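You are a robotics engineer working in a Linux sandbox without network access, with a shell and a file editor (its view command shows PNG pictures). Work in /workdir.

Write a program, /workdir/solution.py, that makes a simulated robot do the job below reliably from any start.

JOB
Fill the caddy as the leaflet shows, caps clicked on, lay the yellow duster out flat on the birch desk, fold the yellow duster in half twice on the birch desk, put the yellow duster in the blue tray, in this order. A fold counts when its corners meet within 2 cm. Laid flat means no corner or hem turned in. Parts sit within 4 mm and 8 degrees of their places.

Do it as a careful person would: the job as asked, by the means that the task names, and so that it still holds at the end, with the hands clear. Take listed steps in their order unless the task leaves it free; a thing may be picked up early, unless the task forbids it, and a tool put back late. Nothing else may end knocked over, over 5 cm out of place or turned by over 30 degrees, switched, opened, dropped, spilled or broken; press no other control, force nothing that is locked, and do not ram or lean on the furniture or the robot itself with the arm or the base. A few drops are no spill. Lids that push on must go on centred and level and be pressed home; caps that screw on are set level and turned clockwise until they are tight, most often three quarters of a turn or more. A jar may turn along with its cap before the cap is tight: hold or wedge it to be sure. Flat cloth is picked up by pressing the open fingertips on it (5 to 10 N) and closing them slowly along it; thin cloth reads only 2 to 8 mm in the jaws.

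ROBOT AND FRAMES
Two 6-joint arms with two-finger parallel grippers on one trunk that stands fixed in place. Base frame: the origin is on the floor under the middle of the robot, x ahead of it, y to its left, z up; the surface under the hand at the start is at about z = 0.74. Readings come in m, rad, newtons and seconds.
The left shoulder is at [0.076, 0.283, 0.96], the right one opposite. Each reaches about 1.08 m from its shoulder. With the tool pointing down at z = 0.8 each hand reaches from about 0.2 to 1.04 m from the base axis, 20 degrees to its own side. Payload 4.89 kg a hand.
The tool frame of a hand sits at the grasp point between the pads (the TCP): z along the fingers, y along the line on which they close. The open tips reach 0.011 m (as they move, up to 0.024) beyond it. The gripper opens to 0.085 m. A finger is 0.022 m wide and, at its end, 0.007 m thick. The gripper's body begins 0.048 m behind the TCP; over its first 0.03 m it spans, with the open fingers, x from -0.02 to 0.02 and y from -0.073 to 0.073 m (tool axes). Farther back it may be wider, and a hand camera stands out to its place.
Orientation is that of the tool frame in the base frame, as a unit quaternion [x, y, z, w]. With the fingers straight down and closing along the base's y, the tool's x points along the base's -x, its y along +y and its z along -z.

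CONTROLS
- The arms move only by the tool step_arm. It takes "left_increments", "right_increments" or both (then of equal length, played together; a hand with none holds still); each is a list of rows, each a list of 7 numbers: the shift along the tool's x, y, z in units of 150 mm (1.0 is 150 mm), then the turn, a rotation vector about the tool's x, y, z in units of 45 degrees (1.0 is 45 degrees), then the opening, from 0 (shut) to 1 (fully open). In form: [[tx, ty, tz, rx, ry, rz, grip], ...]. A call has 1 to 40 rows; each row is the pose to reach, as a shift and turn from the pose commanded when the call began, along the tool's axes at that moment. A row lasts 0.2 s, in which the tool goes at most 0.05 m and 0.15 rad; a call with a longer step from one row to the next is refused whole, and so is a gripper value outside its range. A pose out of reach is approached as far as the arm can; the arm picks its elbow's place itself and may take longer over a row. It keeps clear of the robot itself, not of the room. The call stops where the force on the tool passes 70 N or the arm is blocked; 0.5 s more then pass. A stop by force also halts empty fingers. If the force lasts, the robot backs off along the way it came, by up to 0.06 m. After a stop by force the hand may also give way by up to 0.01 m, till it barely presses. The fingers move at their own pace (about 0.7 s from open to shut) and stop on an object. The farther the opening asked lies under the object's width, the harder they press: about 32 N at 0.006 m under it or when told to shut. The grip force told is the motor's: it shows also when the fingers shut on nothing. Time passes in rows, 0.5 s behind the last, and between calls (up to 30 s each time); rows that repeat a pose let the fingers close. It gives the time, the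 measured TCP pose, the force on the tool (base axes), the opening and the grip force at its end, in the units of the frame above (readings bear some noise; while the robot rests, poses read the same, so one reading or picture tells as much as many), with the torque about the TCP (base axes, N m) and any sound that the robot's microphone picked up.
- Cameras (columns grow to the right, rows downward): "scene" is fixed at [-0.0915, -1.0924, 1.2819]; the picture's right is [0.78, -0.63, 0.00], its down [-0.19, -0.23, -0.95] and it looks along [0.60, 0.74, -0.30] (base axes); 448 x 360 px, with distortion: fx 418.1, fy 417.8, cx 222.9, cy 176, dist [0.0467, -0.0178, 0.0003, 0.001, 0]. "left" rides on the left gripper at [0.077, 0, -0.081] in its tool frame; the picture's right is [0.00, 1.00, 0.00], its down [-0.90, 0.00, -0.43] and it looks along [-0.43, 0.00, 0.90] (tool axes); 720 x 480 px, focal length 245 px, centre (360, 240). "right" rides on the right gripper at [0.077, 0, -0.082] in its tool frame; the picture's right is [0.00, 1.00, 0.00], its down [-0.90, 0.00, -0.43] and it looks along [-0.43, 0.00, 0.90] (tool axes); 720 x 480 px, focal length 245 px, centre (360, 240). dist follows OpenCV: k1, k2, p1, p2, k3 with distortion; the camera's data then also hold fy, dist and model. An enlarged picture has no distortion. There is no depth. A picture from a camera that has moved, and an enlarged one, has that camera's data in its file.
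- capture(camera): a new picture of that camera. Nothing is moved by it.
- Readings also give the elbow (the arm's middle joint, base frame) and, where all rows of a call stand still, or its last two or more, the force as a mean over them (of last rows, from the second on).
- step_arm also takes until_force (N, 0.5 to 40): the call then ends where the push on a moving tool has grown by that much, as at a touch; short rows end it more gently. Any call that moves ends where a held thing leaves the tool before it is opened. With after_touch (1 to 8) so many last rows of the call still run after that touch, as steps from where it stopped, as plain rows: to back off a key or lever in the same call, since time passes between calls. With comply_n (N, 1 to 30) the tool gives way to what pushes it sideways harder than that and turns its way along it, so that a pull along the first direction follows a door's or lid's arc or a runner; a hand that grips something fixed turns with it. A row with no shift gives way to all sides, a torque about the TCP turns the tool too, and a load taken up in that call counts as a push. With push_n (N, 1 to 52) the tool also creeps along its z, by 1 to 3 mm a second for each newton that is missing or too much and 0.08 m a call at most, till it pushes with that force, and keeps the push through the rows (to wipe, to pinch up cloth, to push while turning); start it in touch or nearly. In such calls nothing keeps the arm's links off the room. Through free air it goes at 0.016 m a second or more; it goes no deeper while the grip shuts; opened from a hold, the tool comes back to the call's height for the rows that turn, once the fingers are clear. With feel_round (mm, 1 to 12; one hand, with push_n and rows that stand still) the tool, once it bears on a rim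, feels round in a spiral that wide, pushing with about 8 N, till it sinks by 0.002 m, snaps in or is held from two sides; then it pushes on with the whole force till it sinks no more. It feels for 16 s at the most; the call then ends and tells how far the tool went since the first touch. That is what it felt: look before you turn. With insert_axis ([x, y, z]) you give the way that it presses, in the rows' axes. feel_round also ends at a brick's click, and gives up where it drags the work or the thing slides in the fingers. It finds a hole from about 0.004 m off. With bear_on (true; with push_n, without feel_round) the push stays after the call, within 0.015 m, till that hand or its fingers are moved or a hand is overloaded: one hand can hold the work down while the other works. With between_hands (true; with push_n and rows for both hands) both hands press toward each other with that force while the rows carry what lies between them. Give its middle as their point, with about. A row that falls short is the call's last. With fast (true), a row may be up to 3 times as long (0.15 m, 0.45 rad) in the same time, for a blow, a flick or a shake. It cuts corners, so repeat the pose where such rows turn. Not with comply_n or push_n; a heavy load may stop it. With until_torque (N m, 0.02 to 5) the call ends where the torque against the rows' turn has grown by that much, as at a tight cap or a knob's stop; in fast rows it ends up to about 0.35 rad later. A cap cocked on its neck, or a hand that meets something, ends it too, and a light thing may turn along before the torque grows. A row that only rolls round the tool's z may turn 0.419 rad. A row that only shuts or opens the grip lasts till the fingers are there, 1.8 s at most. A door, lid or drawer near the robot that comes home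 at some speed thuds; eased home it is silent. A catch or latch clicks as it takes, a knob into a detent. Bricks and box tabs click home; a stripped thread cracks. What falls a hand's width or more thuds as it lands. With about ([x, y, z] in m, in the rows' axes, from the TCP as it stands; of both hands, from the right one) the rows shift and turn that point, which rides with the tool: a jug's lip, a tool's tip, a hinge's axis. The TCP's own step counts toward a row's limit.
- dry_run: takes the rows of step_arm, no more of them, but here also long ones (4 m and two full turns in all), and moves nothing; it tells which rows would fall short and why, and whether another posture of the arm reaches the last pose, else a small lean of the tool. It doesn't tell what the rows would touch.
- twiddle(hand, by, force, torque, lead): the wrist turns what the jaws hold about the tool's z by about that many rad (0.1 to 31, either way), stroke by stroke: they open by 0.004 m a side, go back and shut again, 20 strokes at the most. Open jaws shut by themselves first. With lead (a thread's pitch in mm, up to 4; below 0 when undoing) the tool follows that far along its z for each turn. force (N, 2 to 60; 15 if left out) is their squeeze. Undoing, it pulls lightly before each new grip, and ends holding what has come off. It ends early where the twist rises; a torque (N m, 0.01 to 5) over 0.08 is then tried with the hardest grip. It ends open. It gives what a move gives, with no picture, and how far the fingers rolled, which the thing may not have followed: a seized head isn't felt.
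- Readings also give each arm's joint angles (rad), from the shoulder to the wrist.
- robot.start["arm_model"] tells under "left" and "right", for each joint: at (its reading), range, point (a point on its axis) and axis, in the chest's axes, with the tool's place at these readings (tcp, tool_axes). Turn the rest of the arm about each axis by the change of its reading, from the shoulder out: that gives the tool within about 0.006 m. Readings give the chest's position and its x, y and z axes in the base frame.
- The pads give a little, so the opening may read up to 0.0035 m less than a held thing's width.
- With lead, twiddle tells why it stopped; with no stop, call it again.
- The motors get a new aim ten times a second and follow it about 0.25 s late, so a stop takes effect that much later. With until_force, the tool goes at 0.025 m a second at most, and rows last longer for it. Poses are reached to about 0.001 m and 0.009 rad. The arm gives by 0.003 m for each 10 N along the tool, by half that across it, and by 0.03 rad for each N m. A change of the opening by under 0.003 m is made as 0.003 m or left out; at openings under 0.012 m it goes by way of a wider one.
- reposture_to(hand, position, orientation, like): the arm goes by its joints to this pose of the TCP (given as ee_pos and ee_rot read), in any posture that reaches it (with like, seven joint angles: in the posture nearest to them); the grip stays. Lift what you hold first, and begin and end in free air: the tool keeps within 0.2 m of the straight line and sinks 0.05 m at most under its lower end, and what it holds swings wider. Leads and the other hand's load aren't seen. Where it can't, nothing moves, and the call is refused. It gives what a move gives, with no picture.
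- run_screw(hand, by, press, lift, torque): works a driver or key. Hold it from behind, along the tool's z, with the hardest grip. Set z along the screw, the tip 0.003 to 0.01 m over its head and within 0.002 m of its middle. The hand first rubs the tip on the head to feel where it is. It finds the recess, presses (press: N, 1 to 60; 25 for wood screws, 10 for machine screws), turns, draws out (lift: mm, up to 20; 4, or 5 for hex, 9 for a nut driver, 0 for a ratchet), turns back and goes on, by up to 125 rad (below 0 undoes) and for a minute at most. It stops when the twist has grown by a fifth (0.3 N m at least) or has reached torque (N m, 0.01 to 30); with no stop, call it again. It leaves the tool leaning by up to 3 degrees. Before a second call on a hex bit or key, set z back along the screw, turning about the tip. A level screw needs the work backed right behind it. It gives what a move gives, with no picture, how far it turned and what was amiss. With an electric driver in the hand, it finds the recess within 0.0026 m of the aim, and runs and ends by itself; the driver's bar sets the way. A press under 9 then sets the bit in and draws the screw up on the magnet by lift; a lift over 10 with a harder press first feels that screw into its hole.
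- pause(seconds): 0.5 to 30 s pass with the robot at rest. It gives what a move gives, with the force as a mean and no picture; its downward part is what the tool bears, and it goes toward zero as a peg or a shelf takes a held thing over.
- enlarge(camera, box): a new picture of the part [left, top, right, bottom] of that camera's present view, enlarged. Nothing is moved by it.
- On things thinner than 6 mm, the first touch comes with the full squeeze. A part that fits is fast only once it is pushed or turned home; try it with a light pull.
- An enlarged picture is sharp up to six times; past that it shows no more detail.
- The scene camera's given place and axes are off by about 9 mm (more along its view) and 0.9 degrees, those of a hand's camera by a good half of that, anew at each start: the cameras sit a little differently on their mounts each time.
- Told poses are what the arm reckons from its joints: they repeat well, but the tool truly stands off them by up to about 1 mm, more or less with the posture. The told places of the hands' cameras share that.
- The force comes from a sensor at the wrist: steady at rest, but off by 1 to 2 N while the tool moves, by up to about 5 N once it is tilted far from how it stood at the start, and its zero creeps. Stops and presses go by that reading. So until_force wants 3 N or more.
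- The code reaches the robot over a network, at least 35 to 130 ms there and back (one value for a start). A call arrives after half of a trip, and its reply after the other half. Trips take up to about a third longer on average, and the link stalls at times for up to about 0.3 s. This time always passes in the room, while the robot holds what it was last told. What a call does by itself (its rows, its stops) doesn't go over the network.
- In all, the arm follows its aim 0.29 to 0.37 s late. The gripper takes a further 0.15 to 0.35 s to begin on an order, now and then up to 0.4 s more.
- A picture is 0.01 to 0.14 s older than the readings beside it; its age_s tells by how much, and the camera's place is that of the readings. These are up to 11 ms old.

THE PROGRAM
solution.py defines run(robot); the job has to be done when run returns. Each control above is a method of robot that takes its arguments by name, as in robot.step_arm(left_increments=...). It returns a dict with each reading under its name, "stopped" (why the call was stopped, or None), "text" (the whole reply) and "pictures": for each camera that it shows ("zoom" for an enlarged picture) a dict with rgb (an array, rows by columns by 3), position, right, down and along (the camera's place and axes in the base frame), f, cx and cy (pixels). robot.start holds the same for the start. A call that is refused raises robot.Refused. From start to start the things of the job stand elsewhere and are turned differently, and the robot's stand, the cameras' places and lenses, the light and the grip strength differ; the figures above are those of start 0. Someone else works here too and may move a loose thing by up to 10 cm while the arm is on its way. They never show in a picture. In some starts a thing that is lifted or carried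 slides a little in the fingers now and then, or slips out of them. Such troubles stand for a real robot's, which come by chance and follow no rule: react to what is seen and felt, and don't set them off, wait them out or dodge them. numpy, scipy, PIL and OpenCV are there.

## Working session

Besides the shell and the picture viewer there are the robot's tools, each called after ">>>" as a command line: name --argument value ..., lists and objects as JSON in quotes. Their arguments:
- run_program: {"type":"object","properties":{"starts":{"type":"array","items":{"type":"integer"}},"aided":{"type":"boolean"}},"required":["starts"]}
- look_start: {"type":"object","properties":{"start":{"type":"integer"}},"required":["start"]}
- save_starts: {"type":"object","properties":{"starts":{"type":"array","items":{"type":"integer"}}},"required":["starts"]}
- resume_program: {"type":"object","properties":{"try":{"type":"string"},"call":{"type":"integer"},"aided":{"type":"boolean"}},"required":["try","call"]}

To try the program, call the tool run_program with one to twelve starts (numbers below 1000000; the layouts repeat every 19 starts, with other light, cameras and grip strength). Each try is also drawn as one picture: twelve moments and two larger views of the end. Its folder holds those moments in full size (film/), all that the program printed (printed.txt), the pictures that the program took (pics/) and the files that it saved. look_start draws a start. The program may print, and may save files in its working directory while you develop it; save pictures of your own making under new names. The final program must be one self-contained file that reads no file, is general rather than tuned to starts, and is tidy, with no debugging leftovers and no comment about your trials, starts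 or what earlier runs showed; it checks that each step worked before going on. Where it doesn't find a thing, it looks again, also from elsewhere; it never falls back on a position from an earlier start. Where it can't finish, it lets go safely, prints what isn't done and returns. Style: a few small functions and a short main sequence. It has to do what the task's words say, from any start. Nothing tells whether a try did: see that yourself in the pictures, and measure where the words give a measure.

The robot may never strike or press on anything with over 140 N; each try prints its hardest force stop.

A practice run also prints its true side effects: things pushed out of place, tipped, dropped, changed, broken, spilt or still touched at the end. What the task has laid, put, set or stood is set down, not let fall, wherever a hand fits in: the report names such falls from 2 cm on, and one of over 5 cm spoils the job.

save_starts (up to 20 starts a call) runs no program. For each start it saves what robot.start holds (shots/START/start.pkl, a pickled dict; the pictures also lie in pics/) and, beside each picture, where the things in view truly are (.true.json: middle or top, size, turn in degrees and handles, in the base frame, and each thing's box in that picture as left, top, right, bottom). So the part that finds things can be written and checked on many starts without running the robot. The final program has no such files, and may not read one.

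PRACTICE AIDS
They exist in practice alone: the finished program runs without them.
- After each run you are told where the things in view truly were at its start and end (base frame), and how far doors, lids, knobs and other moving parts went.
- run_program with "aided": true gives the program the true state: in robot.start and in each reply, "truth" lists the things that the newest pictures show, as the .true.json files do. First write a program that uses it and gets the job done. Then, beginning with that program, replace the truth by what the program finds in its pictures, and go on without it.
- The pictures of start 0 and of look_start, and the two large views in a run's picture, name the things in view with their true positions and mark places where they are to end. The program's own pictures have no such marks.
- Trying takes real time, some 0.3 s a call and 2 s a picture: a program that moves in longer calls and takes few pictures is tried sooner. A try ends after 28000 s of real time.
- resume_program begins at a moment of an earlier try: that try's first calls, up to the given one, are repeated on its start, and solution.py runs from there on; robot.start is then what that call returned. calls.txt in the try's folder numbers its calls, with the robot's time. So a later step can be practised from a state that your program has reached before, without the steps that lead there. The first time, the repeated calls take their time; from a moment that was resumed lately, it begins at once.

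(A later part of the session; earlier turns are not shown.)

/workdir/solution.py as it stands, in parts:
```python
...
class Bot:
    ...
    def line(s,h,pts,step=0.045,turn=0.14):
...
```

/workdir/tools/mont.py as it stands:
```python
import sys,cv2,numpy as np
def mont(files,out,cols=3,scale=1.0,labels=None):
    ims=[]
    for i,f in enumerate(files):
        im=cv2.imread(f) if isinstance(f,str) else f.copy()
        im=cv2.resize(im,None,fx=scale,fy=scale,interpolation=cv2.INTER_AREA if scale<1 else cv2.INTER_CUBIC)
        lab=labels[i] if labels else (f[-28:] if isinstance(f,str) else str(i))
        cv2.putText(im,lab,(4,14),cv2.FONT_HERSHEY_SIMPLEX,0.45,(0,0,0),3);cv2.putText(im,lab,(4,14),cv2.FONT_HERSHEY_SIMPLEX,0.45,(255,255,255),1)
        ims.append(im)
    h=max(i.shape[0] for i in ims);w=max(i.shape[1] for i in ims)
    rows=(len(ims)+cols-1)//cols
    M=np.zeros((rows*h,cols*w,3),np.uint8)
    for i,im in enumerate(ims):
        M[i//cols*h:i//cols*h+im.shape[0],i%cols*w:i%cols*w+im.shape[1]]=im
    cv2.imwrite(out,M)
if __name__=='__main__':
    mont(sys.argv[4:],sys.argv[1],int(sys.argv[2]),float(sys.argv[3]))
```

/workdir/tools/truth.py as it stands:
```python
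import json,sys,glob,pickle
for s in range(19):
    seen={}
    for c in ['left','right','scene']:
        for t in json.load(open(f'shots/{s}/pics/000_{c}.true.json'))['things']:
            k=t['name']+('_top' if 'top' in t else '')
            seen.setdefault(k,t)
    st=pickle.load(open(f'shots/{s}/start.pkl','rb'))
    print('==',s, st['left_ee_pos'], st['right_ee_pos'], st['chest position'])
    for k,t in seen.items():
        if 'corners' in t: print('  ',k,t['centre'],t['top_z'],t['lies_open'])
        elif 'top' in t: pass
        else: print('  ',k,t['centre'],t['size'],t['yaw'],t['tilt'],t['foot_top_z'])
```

View /workdir/view/a.png

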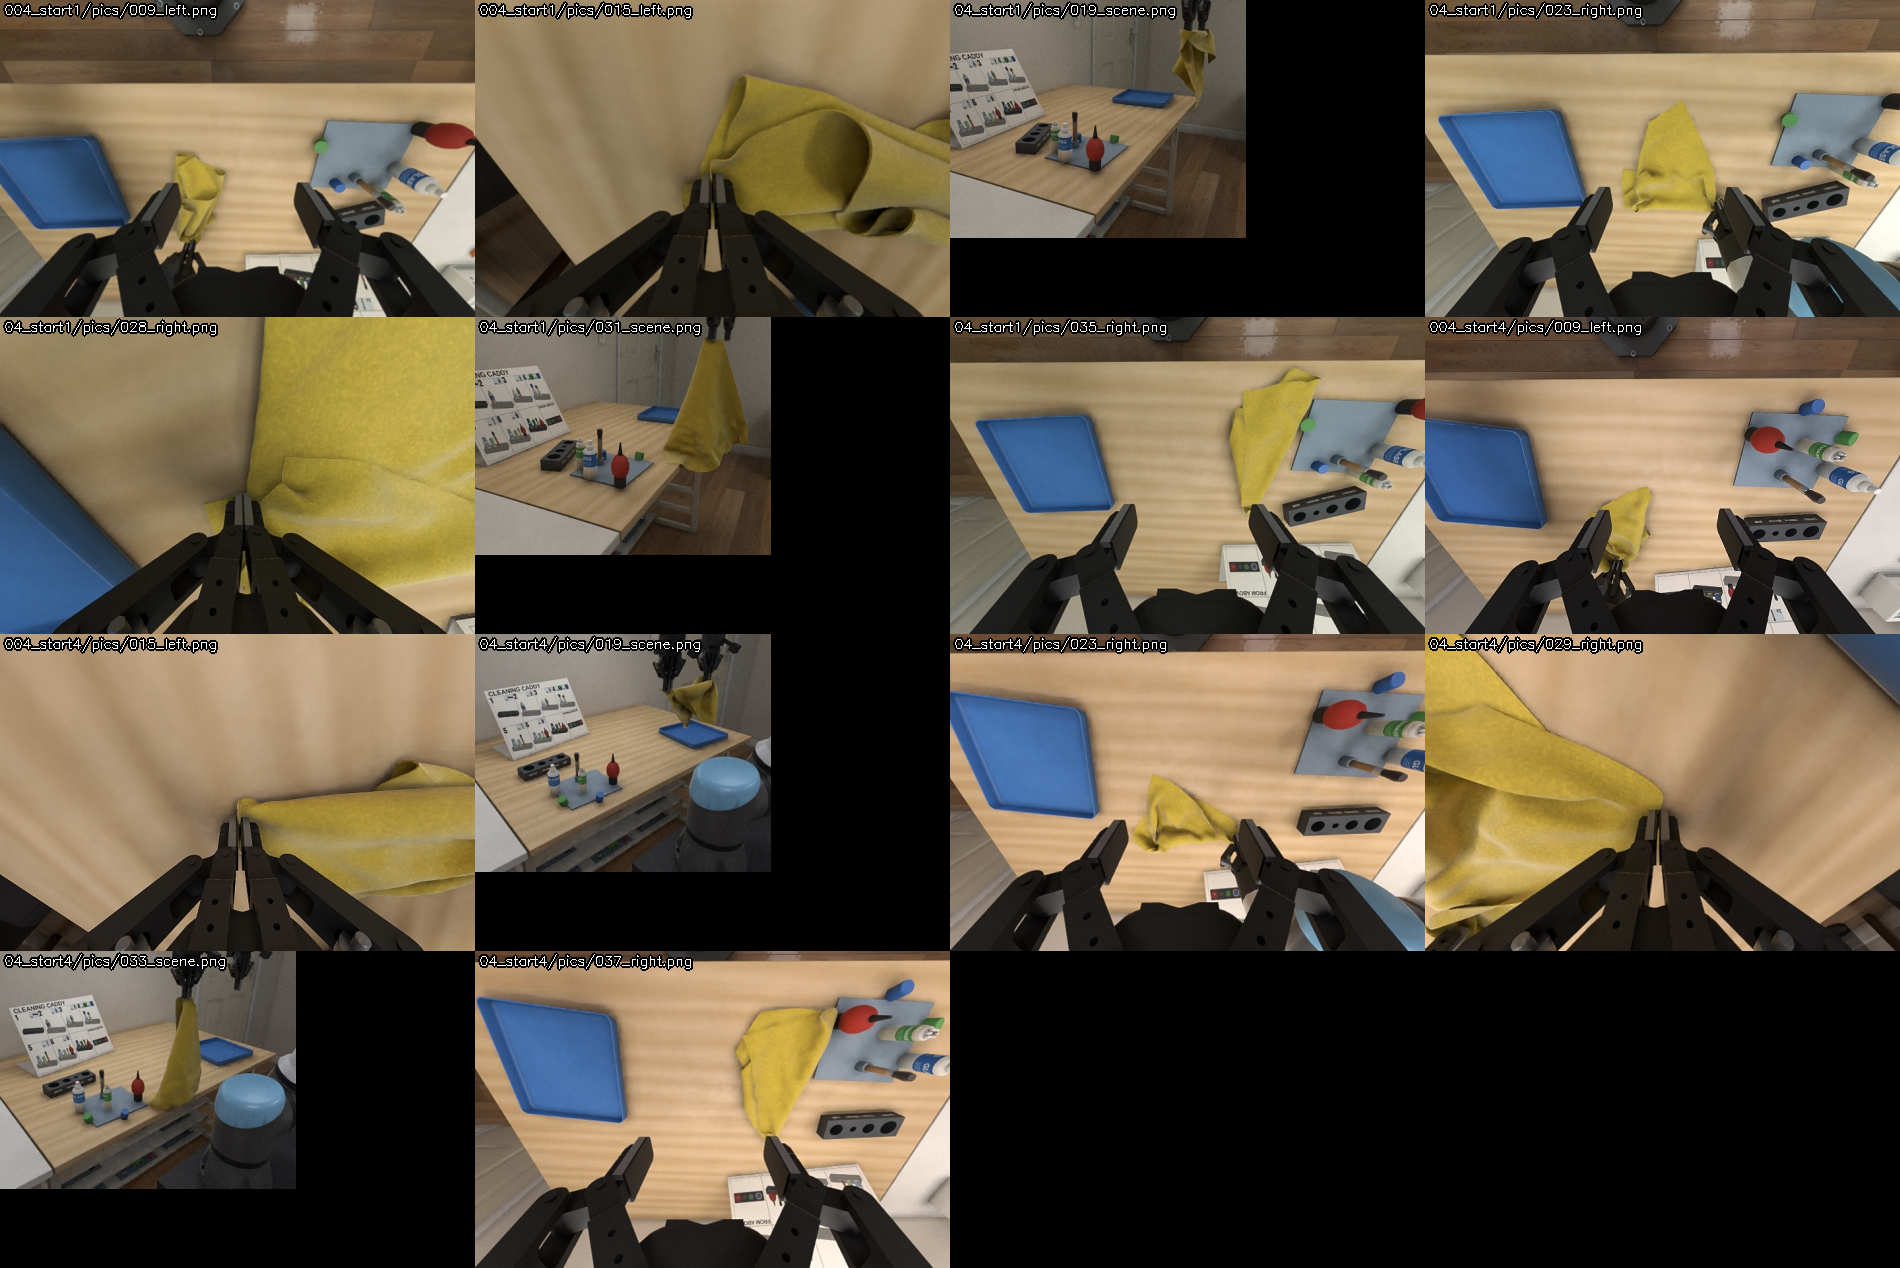

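```bash
cd /workdir
python3 - <<'E'
import pickle,numpy as np,cv2,json
print(cv2.__version__,np.__version__)
import scipy;print(scipy.__version__)
def project(pic,P):
    d=np.atleast_2d(P)-pic['position']; z=d@pic['along']
    return np.c_[pic['cx']+pic['f']*(d@pic['right'])/z,pic['cy']+pic['f']*(d@pic['down'])/z]
for s in range(19):
    st=pickle.load(open(f'shots/{s}/start.pkl','rb'))
    p=st['pictures']['left']; T={t['name']:t for t in json.load(open(f'shots/{s}/pics/000_left.true.json'))['things']}
    im=cv2.GaussianBlur(p['rgb'],(0,0),2)
    def col(P):
        u=project(p,P)[0].round().astype(int); return im[np.clip(u[1],0,479),np.clip(u[0],0,719)]
    c=np.array(T['yellow duster']['centre'])
    from scipy.spatial.transform import Rotation as Rot
    R=Rot.from_quat(st['left_ee_rot']); off=R.inv().apply(p['position']-st['left_ee_pos'])
    print(s,p['f'],st['pictures']['right']['f'],p['cx'],p['cy'],'dist' in p,off.round(3),R.inv().apply(p['along']).round(3),'desk',col(c+[-0.16,0.05,-0.02]),'cloth',col(c+[-0.03,0,0.01]), st['pictures']['scene']['position'].round(2))
E
which gcc g++ cc
```

```text
4.12.0 2.3.5
1.16.1
0 245.4 245.4 360.0 240.0 False [ 0.078 -0.    -0.081] [-0.429  0.002  0.904] desk [182 162 125] cloth [166 148  59] [-0.09 -1.09  1.28]
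1 245.4 245.4 360.0 240.0 False [ 0.076  0.001 -0.081] [-0.432 -0.     0.902] desk [202 175 135] cloth [43 39 33] [0.21 1.21 1.09]
2 245.4 245.4 360.0 240.0 False [ 0.077  0.001 -0.081] [-0.43   0.     0.903] desk [150 132  97] cloth [133 117  53] [0.09 1.01 1.27]
3 245.4 245.4 360.0 240.0 False [ 0.078  0.    -0.081] [-0.429 -0.     0.903] desk [188 160 127] cloth [159 135  53] [-0.13  0.89  1.33]
4 245.4 245.4 360.0 240.0 False [ 0.075  0.001 -0.076] [-0.43  -0.001  0.903] desk [180 153 121] cloth [66 55 28] [-0.14  0.86  1.27]
5 245.4 245.4 360.0 240.0 False [ 0.078 -0.    -0.081] [-0.431  0.002  0.902] desk [183 153 109] cloth [78 63 28] [0.13 1.12 1.15]
6 245.4 245.4 360.0 240.0 False [ 0.082 -0.    -0.079] [-0.43  -0.001  0.903] desk [193 158 116] cloth [145 116  40] [-0.28  1.13  1.48]
7 245.4 245.4 360.0 240.0 False [ 0.078 -0.001 -0.081] [-0.429 -0.001  0.903] desk [195 161 119] cloth [92 73 30] [0.63 1.23 1.34]
8 245.4 245.4 360.0 240.0 False [ 0.078 -0.    -0.081] [-0.43   0.001  0.903] desk [176 148 107] cloth [138 114  41] [-0.21  0.77  1.29]
9 245.4 245.4 360.0 240.0 False [ 0.078 -0.    -0.081] [-0.431 -0.001  0.902] desk [202 172 131] cloth [155 133  61] [-0.13 -1.11  1.41]
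10 245.4 245.4 360.0 240.0 False [ 0.077  0.001 -0.081] [-0.43   0.002  0.903] desk [203 171 130] cloth [151 127  64] [-0.23  1.58  1.51]
11 245.4 245.4 360.0 240.0 False [ 0.078 -0.    -0.081] [-0.431 -0.001  0.902] desk [186 167 134] cloth [157 140  60] [-0.05  1.05  1.21]
12 245.4 245.4 360.0 240.0 False [ 0.078  0.001 -0.082] [-0.431 -0.002  0.902] desk [184 164 131] cloth [115 103  52] [-0.39  1.64  1.31]
13 245.4 245.4 360.0 240.0 False [ 0.077  0.001 -0.081] [-0.431  0.002  0.902] desk [227 190 141] cloth [118  98  49] [-0.11  0.94  1.15]
14 245.4 245.4 360.0 240.0 False [ 0.078  0.    -0.081] [-0.43   0.002  0.903] desk [197 170 130] cloth [174 154  86] [-0.07  0.97  1.19]
15 245.4 245.4 360.0 240.0 False [ 0.078 -0.001 -0.081] [-0.43  -0.     0.903] desk [178 155 118] cloth [143 123  60] [0.07 1.   1.29]
16 245.4 245.4 360.0 240.0 False [ 0.077  0.001 -0.081] [-0.43   0.     0.903] desk [220 181 135] cloth [138 110  51] [-0.08  0.84  1.31]
17 245.4 245.4 360.0 240.0 False [ 0.076  0.001 -0.078] [-0.432 -0.001  0.902] desk [192 180 146] cloth [145 138  70] [0.07 1.06 1.24]
18 245.4 245.4 360.0 240.0 False [ 0.078 -0.    -0.081] [-0.432 -0.002  0.902] desk [182 159 123] cloth [132 114  49] [0.28 1.52 1.23]which: no gcc in (/usr/local/sbin:/usr/local/bin:/usr/sbin:/usr/bin:/sbin:/bin)
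which: no g++ in (/usr/local/sbin:/usr/local/bin:/usr/sbin:/usr/bin:/sbin:/bin)
which: no cc in (/usr/local/sbin:/usr/local/bin:/usr/sbin:/usr/bin:/sbin:/bin)
```

```bash
cd /workdir; cat > tools/common.py <<'E'
import json,cv2,numpy as np,glob,sys,pickle
sys.path.insert(0,'/workdir/tools')
from mont import mont
def load(f):
    j=json.load(open(f[:-4]+'.json')); p={k:(np.array(v) if isinstance(v,list) else v) for k,v in j.items()}
    p['rgb']=cv2.imread(f)[:,:,::-1].copy(); return p
E
python3 - <<'E'
import sys; sys.path.insert(0,'tools')
from common import *
out=[]
for f in ['runs/003_start2/pics/003_zoom.png','runs/004_start1/pics/023_right.png','runs/004_start4/pics/037_right.png']:
    p=load(f); im=cv2.GaussianBlur(p['rgb'].astype(np.float32),(0,0),0.8)+4
    L=np.log(im); a=L[...,0]-L[...,1]; b=L[...,2]-L[...,1]
    m=(a>0.03)&(a<0.3)&(b<-0.12)&(b>-0.45)&(im[...,1]>90)
    a-=np.median(a[m]); b-=np.median(b[m])
    y=-b-1.5*a
    out+=[p['rgb'][:,:,::-1],cv2.applyColorMap(np.clip((y+0.2)*255,0,255).astype(np.uint8),cv2.COLORMAP_JET),cv2.applyColorMap(np.clip((a+0.25)*510,0,255).astype(np.uint8),cv2.COLORMAP_JET)]
mont(out,'view/a.png',3,0.75)
E
```

```text
(no output)
```

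View /workdir/view/a.png

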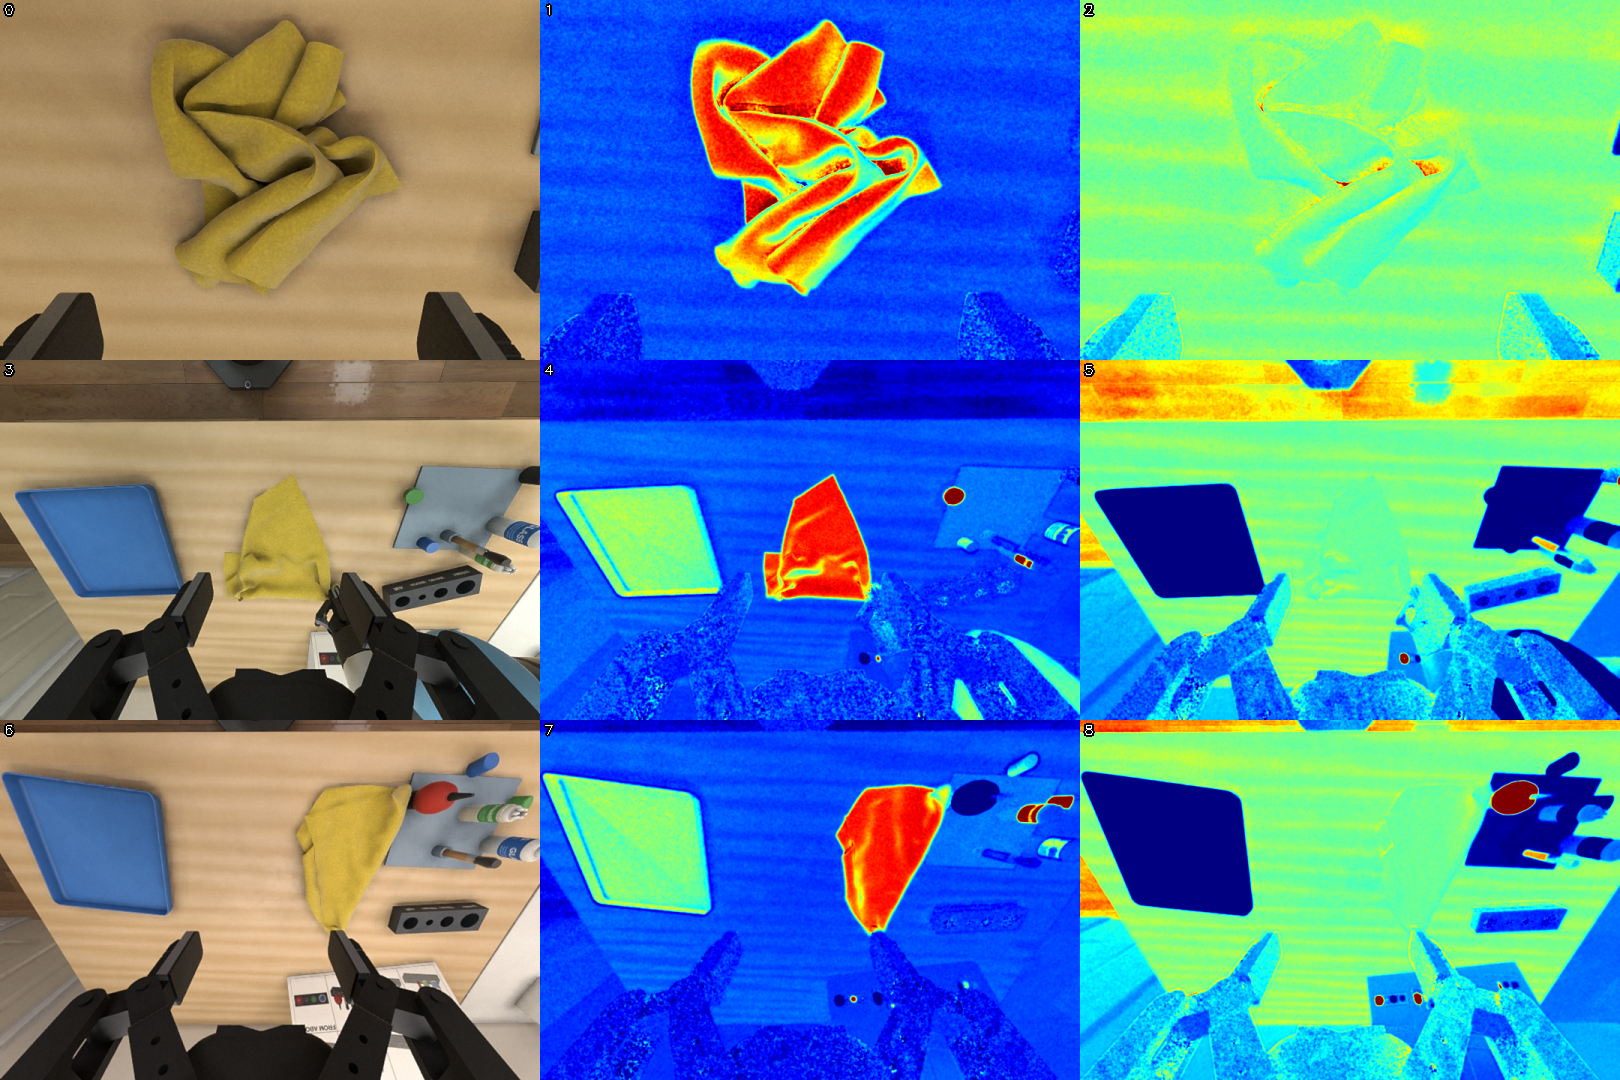

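```bash
cd /workdir; grep '^t=' runs/004_start2/printed.txt | sed -n '6,13p' | cut -c1-260; grep '^t=' runs/004_start3/printed.txt | sed -n '6,13p' | cut -c1-260; ls runs/004_start2
```

```text
t=21.5 real=39.1 right n=29 aim=[ 0.86   -0.0645  0.79  ] pos=[0.8592, -0.0651, 0.7906] F=[-0.3, -0.7, -0.2] open=0.0052 gf=6.4  
t=24.9 real=16.7 left n=9 aim=[0.52   0.0655 1.    ] pos=[0.5207, 0.0666, 1.0005] F=[0.0, 0.4, 0.5] open=0.0853 gf=0.1  
t=26.9 real=7.9 left n=10 aim=[ 0.7497 -0.1655  0.772 ] pos=[0.6526, -0.0665, 0.8848] F=[-0.1, 0.0, 0.3] open=0.0352 gf=0.1  ['left hand out of reach, approached as far as the arm can: row 6 (row 6: the arm would meet the other arm; shor']
t=28.7 real=8.6 left n=5 aim=[ 0.7497 -0.1655  0.755 ] pos=[0.653, -0.0664, 0.8678] F=[-0.3, 0.1, 0.4] open=0.0352 gf=0.1  
t=31.4 real=10.6 left n=8 aim=[ 0.7497 -0.1655  0.755 ] pos=[0.653, -0.0665, 0.8678] F=[-0.4, 0.2, 0.6] open=0.0 gf=23.3  
t=35.1 real=14.5 left n=10 aim=[0.5    0.0633 1.    ] pos=[0.3391, 0.0617, 1.1127] F=[0.7, 0.1, 0.2] open=0.0 gf=23.3  
t=35.1 real=14.5 right n=10 aim=[ 0.7    -0.0323  1.    ] pos=[0.6988, -0.0321, 0.9998] F=[0.2, -0.1, -0.9] open=0.0052 gf=6.3  
t=37.4 real=11.3 left n=8 aim=[0.4    0.0837 1.1   ] pos=[0.238, 0.0466, 1.2124] F=[0.4, 0.4, 0.0] open=0.0 gf=23.6  
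t=16.0 real=37.9 right n=29 aim=[ 0.86   -0.0025  0.79  ] pos=[0.8597, -0.0029, 0.7906] F=[-0.2, 0.8, -0.4] open=0.0079 gf=19.4  
t=18.4 real=14.4 left n=8 aim=[0.52   0.1275 1.    ] pos=[0.5203, 0.1271, 0.9996] F=[0.3, 0.5, 0.4] open=0.0852 gf=0.1  
t=22.6 real=19.8 left n=17 aim=[0.7626 0.0629 0.772 ] pos=[0.7629, 0.0634, 0.7719] F=[0.2, 0.2, 0.7] open=0.0355 gf=0.1  
t=24.0 real=8.8 left n=5 aim=[0.7626 0.0629 0.755 ] pos=[0.7632, 0.0634, 0.7668] F=[0.1, 0.5, 1.9] open=0.0355 gf=0.1  ['stopped in row 4 (left hand): the force on the tool changed by as much as was asked; the commanded pose now li']
t=27.1 real=15.0 left n=8 aim=[0.7632 0.0634 0.7668] pos=[0.7633, 0.0632, 0.7676] F=[0.6, 0.4, 2.9] open=0.0 gf=13.7  
t=31.0 real=23.6 left n=16 aim=[0.5    0.1145 1.    ] pos=[0.5, 0.1151, 0.9994] F=[0.8, 0.0, -0.1] open=0.0 gf=13.3  
t=31.0 real=23.6 right n=16 aim=[0.7    0.0405 1.    ] pos=[0.6985, 0.0398, 0.9991] F=[-0.4, 1.7, -0.1] open=0.0079 gf=18.9  
t=33.3 real=15.6 left n=8 aim=[0.4    0.1304 1.1   ] pos=[0.3917, 0.1283, 1.0999] F=[-31.5, -6.6, 1.2] open=0.0 gf=14.2  
calls.txt
film
film.png
pics
printed.txt
solution.py
```

```bash
cd /workdir; cat > src/core.py <<'E'
import numpy as np, time, cv2, pickle
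from scipy.spatial.transform import Rotation as Rot
DESK=0.74; JAW=0.085
FLIP=Rot.from_quat([0,1,0,0])
LOG=open('log.txt','w')
def log(*a): print(*a,file=LOG,flush=True)
def rot_of(q): return Rot.from_rotvec([q[3],q[4],0])*Rot.from_rotvec([0,0,q[5]])*FLIP
def angles_of(R):
    z=R.apply([0,0,1]); ax=np.cross([0,0,-1],z); n=np.linalg.norm(ax)
    lean=ax/n*np.arctan2(n,-z[2]) if n>1e-9 else np.zeros(3)
    return np.array([lean[0],lean[1],(Rot.from_rotvec(-lean)*R*FLIP.inv()).as_rotvec()[2]])
def pose(x,y,z,yaw=0.0,gap=JAW,lean=(0,0)): return np.array([x,y,z,lean[0],lean[1],yaw,gap],float)
def but(q,**kw):
    q=q.copy()
    for k,v in kw.items():
        if k=='dz': q[2]+=v
        elif k=='dx': q[0]+=v
        elif k=='dy': q[1]+=v
        else: q[dict(x=0,y=1,z=2,yaw=5,gap=6)[k]]=v
    return q
class Rig:
    def __init__(s,robot):
        s.robot=robot; s.now=robot.start; s.truth=robot.start.get('truth'); s.n=0
        s.aim={h:s.measured(h) for h in ('left','right')}
        for q in s.aim.values(): q[6]=0.0 if q[6]<0.01 else min(q[6],JAW)
    def measured(s,h): return np.r_[s.now[h+'_ee_pos'],angles_of(Rot.from_quat(s.now[h+'_ee_rot'])),s.now[h+'_opening']]
    def rows(s,h,path):
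        q0=s.aim[h]; back=rot_of(q0).inv()
        return [np.r_[back.apply(q[:3]-q0[:3])/0.15,(back*rot_of(q)).as_rotvec()/(np.pi/4),np.clip(q[6]/JAW,0,1)].tolist() for q in path]
    def move(s,step=0.045,**kw):
        hands=[h for h in s.aim if h in kw]; ways={h:np.vstack([s.aim[h],kw.pop(h)]) for h in hands}
        paths={h:[] for h in hands}
        for i in range(1,len(ways[hands[0]])):
            d={h:ways[h][i]-ways[h][i-1] for h in hands}
            n=int(max(max(np.linalg.norm(v[:3])/step,(np.linalg.norm(v[3:5])+abs(v[5]))/0.145) for v in d.values()))+1
            for h in hands: paths[h]+=[np.r_[ways[h][i-1][:6]+d[h][:6]*(k+1)/n,ways[h][i][6]] for k in range(n)]
        i=0; N=len(paths[hands[0]])
        while i<N:
            j=min(i+40,N)
            for k in range(i,j):
                if any(np.linalg.norm(paths[h][k][3:5]-s.aim[h][3:5])+abs(paths[h][k][5]-s.aim[h][5])>2.9 for h in hands): j=k;break
            t=time.time()
            r=s.now=s.robot.step_arm(**{h+'_increments':s.rows(h,paths[h][i:j]) for h in hands},**kw); s.n+=1
            s.truth=r.get('truth',s.truth); ok=not r['stopped']
            for h in hands:
                q=paths[h][j-1].copy(); m=s.measured(h)
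                off=np.linalg.norm(q[:3]-m[:3])>0.008 or (rot_of(q).inv()*rot_of(m)).magnitude()>0.05
                log(f"#{s.n} t={r['t']} re={time.time()-t:.0f} {h[0]} n={j-i} aim={np.round(q,3).tolist()} d={np.round((m-q)[:3]*1000,1).tolist()} F={r[h+'_contact_force']} op={r[h+'_opening']} gf={r[h+'_grasp_force']}", [l[:100] for l in r['text'].split('\n') if not l.startswith(('t:','left_','right_','chest','left joints','right joints'))] or '')
                if off or r['stopped'] or 'push_n' in kw: q[:6]=m[:6]
                s.aim[h]=q; ok=ok and not off
            if not ok: return False
            i=j
        return True
    def cap(s,c):
        r=s.robot.capture(camera=c); s.n+=1; s.truth=r.get('truth',s.truth); return r['pictures'][c]
    def zoom(s,c,box):
        r=s.robot.enlarge(camera=c,box=[int(v) for v in box]); s.n+=1; s.truth=r.get('truth',s.truth); return r['pictures']['zoom']
    def thing(s,name):
        for t in s.truth:
            if t['name']==name and 'centre' in t: return t
def project(pic,P):
    d=np.atleast_2d(P)-pic['position']; z=d@pic['along']
    return np.c_[pic['cx']+pic['f']*(d@pic['right'])/z,pic['cy']+pic['f']*(d@pic['down'])/z]
def on_plane(pic,uv,z):
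    uv=np.atleast_2d(uv); d=pic['along']+np.outer((uv[:,0]-pic['cx'])/pic['f'],pic['right'])+np.outer((uv[:,1]-pic['cy'])/pic['f'],pic['down'])
    return pic['position']+d*((z-pic['position'][2])/d[:,2])[:,None]
def zoom_at(b,c,pic,P,size):
    u=project(pic,P)[0]; d=(np.array(P)-pic['position'])@pic['along']; h=size/2*pic['f']/d
    H,W=pic['rgb'].shape[:2]; w=h*W/H
    u=np.clip(u,[w,h],[W-w,H-h])
    return b.zoom(c,[max(0,u[0]-w),max(0,u[1]-h),min(W,u[0]+w),min(H,u[1]+h)])
E
cat > src/cloth0.py <<'E'
from scipy import ndimage
def chroma(rgb):
    im=cv2.GaussianBlur(rgb.astype(np.float32),(0,0),0.8)+4
    L=np.log(im); a=L[...,0]-L[...,1]; b=L[...,2]-L[...,1]
    m=(a>0.0)&(a<0.3)&(b<-0.12)&(b>-0.45)&(im[...,1]>90)
    return a-np.median(a[m]),b-np.median(b[m]),im[...,1]/np.median(im[...,1][m])
def outline(pic):
    a,b,v=chroma(pic['rgb'])
    m=((-b-1.5*a>0.24)&(np.abs(a)<0.25)&(b<-0.2)&(v>0.1)).astype(np.uint8)
    m=cv2.morphologyEx(m,cv2.MORPH_OPEN,np.ones((3,3),np.uint8)); m=cv2.morphologyEx(m,cv2.MORPH_CLOSE,np.ones((5,5),np.uint8))
    c=max(cv2.findContours(m,cv2.RETR_EXTERNAL,cv2.CHAIN_APPROX_NONE)[0],key=cv2.contourArea)[:,0].astype(float)
    P=on_plane(pic,c+0.5,DESK+0.003)[:,:2]; P=ndimage.gaussian_filter1d(P,1.0,axis=0,mode='wrap')
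    if cv2.contourArea(P.astype(np.float32),True)<0: P=P[::-1]
    P=np.vstack([P,P[:1]]); s=np.r_[0,np.cumsum(np.linalg.norm(np.diff(P,axis=0),axis=1))]; t=np.arange(0,s[-1],0.002)
    return np.c_[np.interp(t,s,P[:,0]),np.interp(t,s,P[:,1])]
def unit(v): return v/np.linalg.norm(v,axis=-1,keepdims=True)
def tips(P,k=15):
    u=unit(np.roll(P,-k,0)-P); w=unit(np.roll(P,k,0)-P)
    ang=np.arctan2(u[:,0]*w[:,1]-u[:,1]*w[:,0],(u*w).sum(1))%(2*np.pi)
    idx=np.where((ang==ndimage.minimum_filter1d(ang,15,mode='wrap'))&(ang<np.radians(150)))[0]
    return [dict(p=P[i],v=unit(u[i]+w[i]),angle=np.degrees(ang[i])) for i in idx]
E
cat > src/e3.py <<'E'
def wrap(a,c=0): return (a-c+np.pi/2)%np.pi-np.pi/2+c
def pinch(b,grips,op):
    top={h:pose(*g[0],0.81,g[1],op) for h,g in grips.items()}
    b.move(**{h:[but(q,z=0.9),but(q,z=0.769)] for h,q in top.items()})
    b.move(push_n=8,**{h:[b.aim[h]]*3+[but(b.aim[h],gap=op/2),but(b.aim[h],gap=0)] for h in top})
def look(b,tag,xc,yc):
    b.move(right=[but(b.aim['right'],z=max(0.9,b.aim['right'][2])),pose(xc-0.02,yc,1.14)],left=[but(b.aim['left'],z=max(0.9,b.aim['left'][2])),pose(0.55,yc+0.42,1.1)])
    pic=b.zoom('right',[135,0,585,300]); P=outline(pic); T=tips(P)
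    d=b.thing('yellow duster'); log('LOOK',tag,d['own_corners'],d['lies_open'],d['top_z'],'area',round(cv2.contourArea(P.astype(np.float32))/0.09,3))
    im=pic['rgb'][:,:,::-1].copy()
    for i,c in enumerate(d['own_corners']):
        u=project(pic,c)[0].astype(int); cv2.circle(im,tuple(u),5,(0,0,255),1); cv2.putText(im,str(i),tuple(u+6),0,0.5,(0,0,255),1)
    b.im=im;b.pic=pic;b.tag=tag; cv2.imwrite(f'look{tag}.jpg',im)
    return P,T,d
def mark(b,t):
    u=project(b.pic,[[*t['p'],DESK],[*(t['p']+t['v']*0.03),DESK]]).astype(int); cv2.line(b.im,tuple(u[0]),tuple(u[1]),(255,0,0),2); cv2.imwrite(f'look{b.tag}.jpg',b.im)
def spot(t,mode,c=0):
    a=np.arctan2(t['v'][1],t['v'][0])
    return (t['p']+t['v']*0.022,wrap(a,c)) if mode==0 else (t['p']+t['v']*0.022,wrap(a+np.pi/2,c))
def single(b,t,mode,x0,yc):
    mark(b,t); pinch(b,{'right':spot(t,mode)},0.04); q=b.aim['right']
    b.move(right=[but(q,z=0.9),pose(x0-0.03,yc,1.16,0,0),pose(x0+0.45,yc-0.02,0.775,0,0)])
    q=b.aim['right']; b.move(right=[but(q,gap=0.05),but(q,z=0.85,gap=0.05)])
    return q[:2]
def double(b,s,t,mode,x0,yc):
    mark(b,s);mark(b,t)
    if s['p'][1]<t['p'][1]: s,t=t,s
    d=s['p']-t['p']; th=np.arctan2(d[1],d[0])-np.pi/2; th=(th+np.pi)%(2*np.pi)-np.pi
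    G={'left':spot(s,mode,th*0.7),'right':spot(t,mode,th*0.7)}
    w=np.linalg.norm(G['left'][0]-G['right'][0])/2; m=(G['left'][0]+G['right'][0])/2
    b.move(right=[pose(*G['right'][0],1.0,G['right'][1]*0.5,0.04)],left=[but(b.aim['left'],gap=0.04)])
    pinch(b,G,0.04)
    def both(m,z,a,w): return {h:pose(*(m+k*w*np.array([-np.sin(a),np.cos(a)])),z,G[h][1]-th+a,0) for h,k in (('left',1),('right',-1))}
    m1=np.array([x0+0.02,yc]); W=[both(m,0.85,th,w)]+[both(m+(m1-m)*f,0.85+0.25*min(1,f*1.5),th*(1-f),w) for f in (1/3,2/3,1)]
    ok=b.move(**{h:[q[h] for q in W] for h in G})
    b.move(step=0.006,until_force=3,**{h:[both(m1,1.1,0,max(w+0.02,0.15))[h]] for h in G})
    w=(b.aim['left'][1]-b.aim['right'][1])/2-0.003
    b.cap('scene'); log('HANG',b.thing('yellow duster'),w)
    W=[both(m1,1.06,0,w),both(m1+[0.33,0],0.79,0,w),both(m1+[0.40,0],0.772,0,w)]
    b.move(**{h:[q[h] for q in W] for h in G})
    b.move(**{h:[but(W[-1][h],gap=0.045),but(W[-1][h],gap=0.045,z=0.85)] for h in G})
    return [W[-1][h][:2] for h in G]
def survey(b,T):
    bd=np.array(T['bottle board']['centre']); cd=np.array(T['cleaning caddy']['centre'])
    c=(bd+cd)/2
    b.move(left=[pose(c[0]-0.02,c[1],1.08)],right=[pose(0.55,-0.3,1.1)]); p=b.cap('left'); zoom_at(b,'left',p,cd,0.16); zoom_at(b,'left',p,bd,0.25)
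    for yaw,dy in ((1.4,-0.06),(-1.4,0.06)):
        b.move(left=[pose(c[0]-0.02,c[1]+dy,1.04,yaw)]); p=b.cap('left'); zoom_at(b,'left',p,cd,0.2); zoom_at(b,'left',p,bd,0.25)
def run(robot):
    b=Rig(robot); t0=time.time(); log('wall',t0%10000)
    T={t['name']:t for t in b.truth if 'centre' in t}
    mode=int(round(robot.start['left_ee_pos'][0]*1e3))%2; log('mode',mode)
    survey(b,T)
    tr=T['blue tray']; a=np.radians(tr['yaw']); ylo=tr['centre'][1]+0.126*(abs(np.sin(a))+abs(np.cos(a)))
    yc=(ylo+T['bottle board']['centre'][1]-0.10)/2; x0=0.40 if T['bottle board']['centre'][0]<0.57 else 0.44; xc=x0+0.25
    P,Ts,d=look(b,0,xc,yc)
    single(b,min(Ts,key=lambda t:t['angle']),mode,x0,yc)
    P,Ts,d=look(b,1,xc,yc)
    e=single(b,min(Ts,key=lambda t:t['p'][0]),mode,x0,yc)
    P,Ts,d=look(b,2,xc,yc)
    c1=min(Ts,key=lambda t:np.linalg.norm(t['p']-e-[0.02,0])); far=max(Ts,key=lambda t:np.linalg.norm(t['p']-c1['p'])); ax=unit(far['p']-c1['p'])
    side=max([t for t in Ts if 0.2<np.linalg.norm(t['p']-c1['p'])<0.33] or [far],key=lambda t:abs(np.cross(np.r_[ax,0],np.r_[t['p']-c1['p'],0])[2]))
    keep=0 if c1['p'][1]>side['p'][1] else 1
    E=double(b,c1,side,mode,x0,yc)
    for k in (3,4):
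        P,Ts,d=look(b,k,xc,yc)
        if d['lies_open']>0.9: break
        c1=min(Ts,key=lambda t:np.linalg.norm(t['p']-E[keep]-[0.015,0.015*(1-2*keep)]))
        tip=min([t for t in Ts if 0.2<np.linalg.norm(t['p']-c1['p'])<0.33] or Ts,key=lambda t:t['p'][0])
        keep=0 if c1['p'][1]>tip['p'][1] else 1
        E=double(b,c1,tip,mode,x0,yc)
    else: look(b,5,xc,yc)
    log('wall',time.time()-t0)
E
cat src/core.py src/cloth0.py src/e3.py > solution.py; python3 -c "
import os;os.chdir('/tmp');exec(open('/workdir/solution.py').read())
import sys;sys.path.insert(0,'/workdir/tools');from common import load
P=outline(load('/workdir/runs/004_start1/pics/023_right.png'));print(tips(P))
q=pose(0,0,0,2.0,0,(0.3,-0.6));print(angles_of(rot_of(q)))"
```

```text
[{'p': array([0.58465446, 0.07232536]), 'v': array([0.61820035, 0.78602057]), 'angle': np.float64(141.62543004605388)}, {'p': array([0.70561322, 0.00184115]), 'v': array([0.7817823 , 0.62355147]), 'angle': np.float64(101.79535650016139)}, {'p': array([ 0.83165056, -0.00649297]), 'v': array([-0.55400193,  0.83251538]), 'angle': np.float64(111.0904652839882)}, {'p': array([0.84430568, 0.02501813]), 'v': array([-0.99465958,  0.10321006]), 'angle': np.float64(141.96823685597656)}, {'p': array([0.84810839, 0.24579392]), 'v': array([-0.81074807, -0.58539522]), 'angle': np.float64(90.14039527357517)}, {'p': array([0.54088757, 0.14474668]), 'v': array([ 0.96202463, -0.27296264]), 'angle': np.float64(91.82125273920359)}]
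[ 0.3 -0.6  2. ]
```

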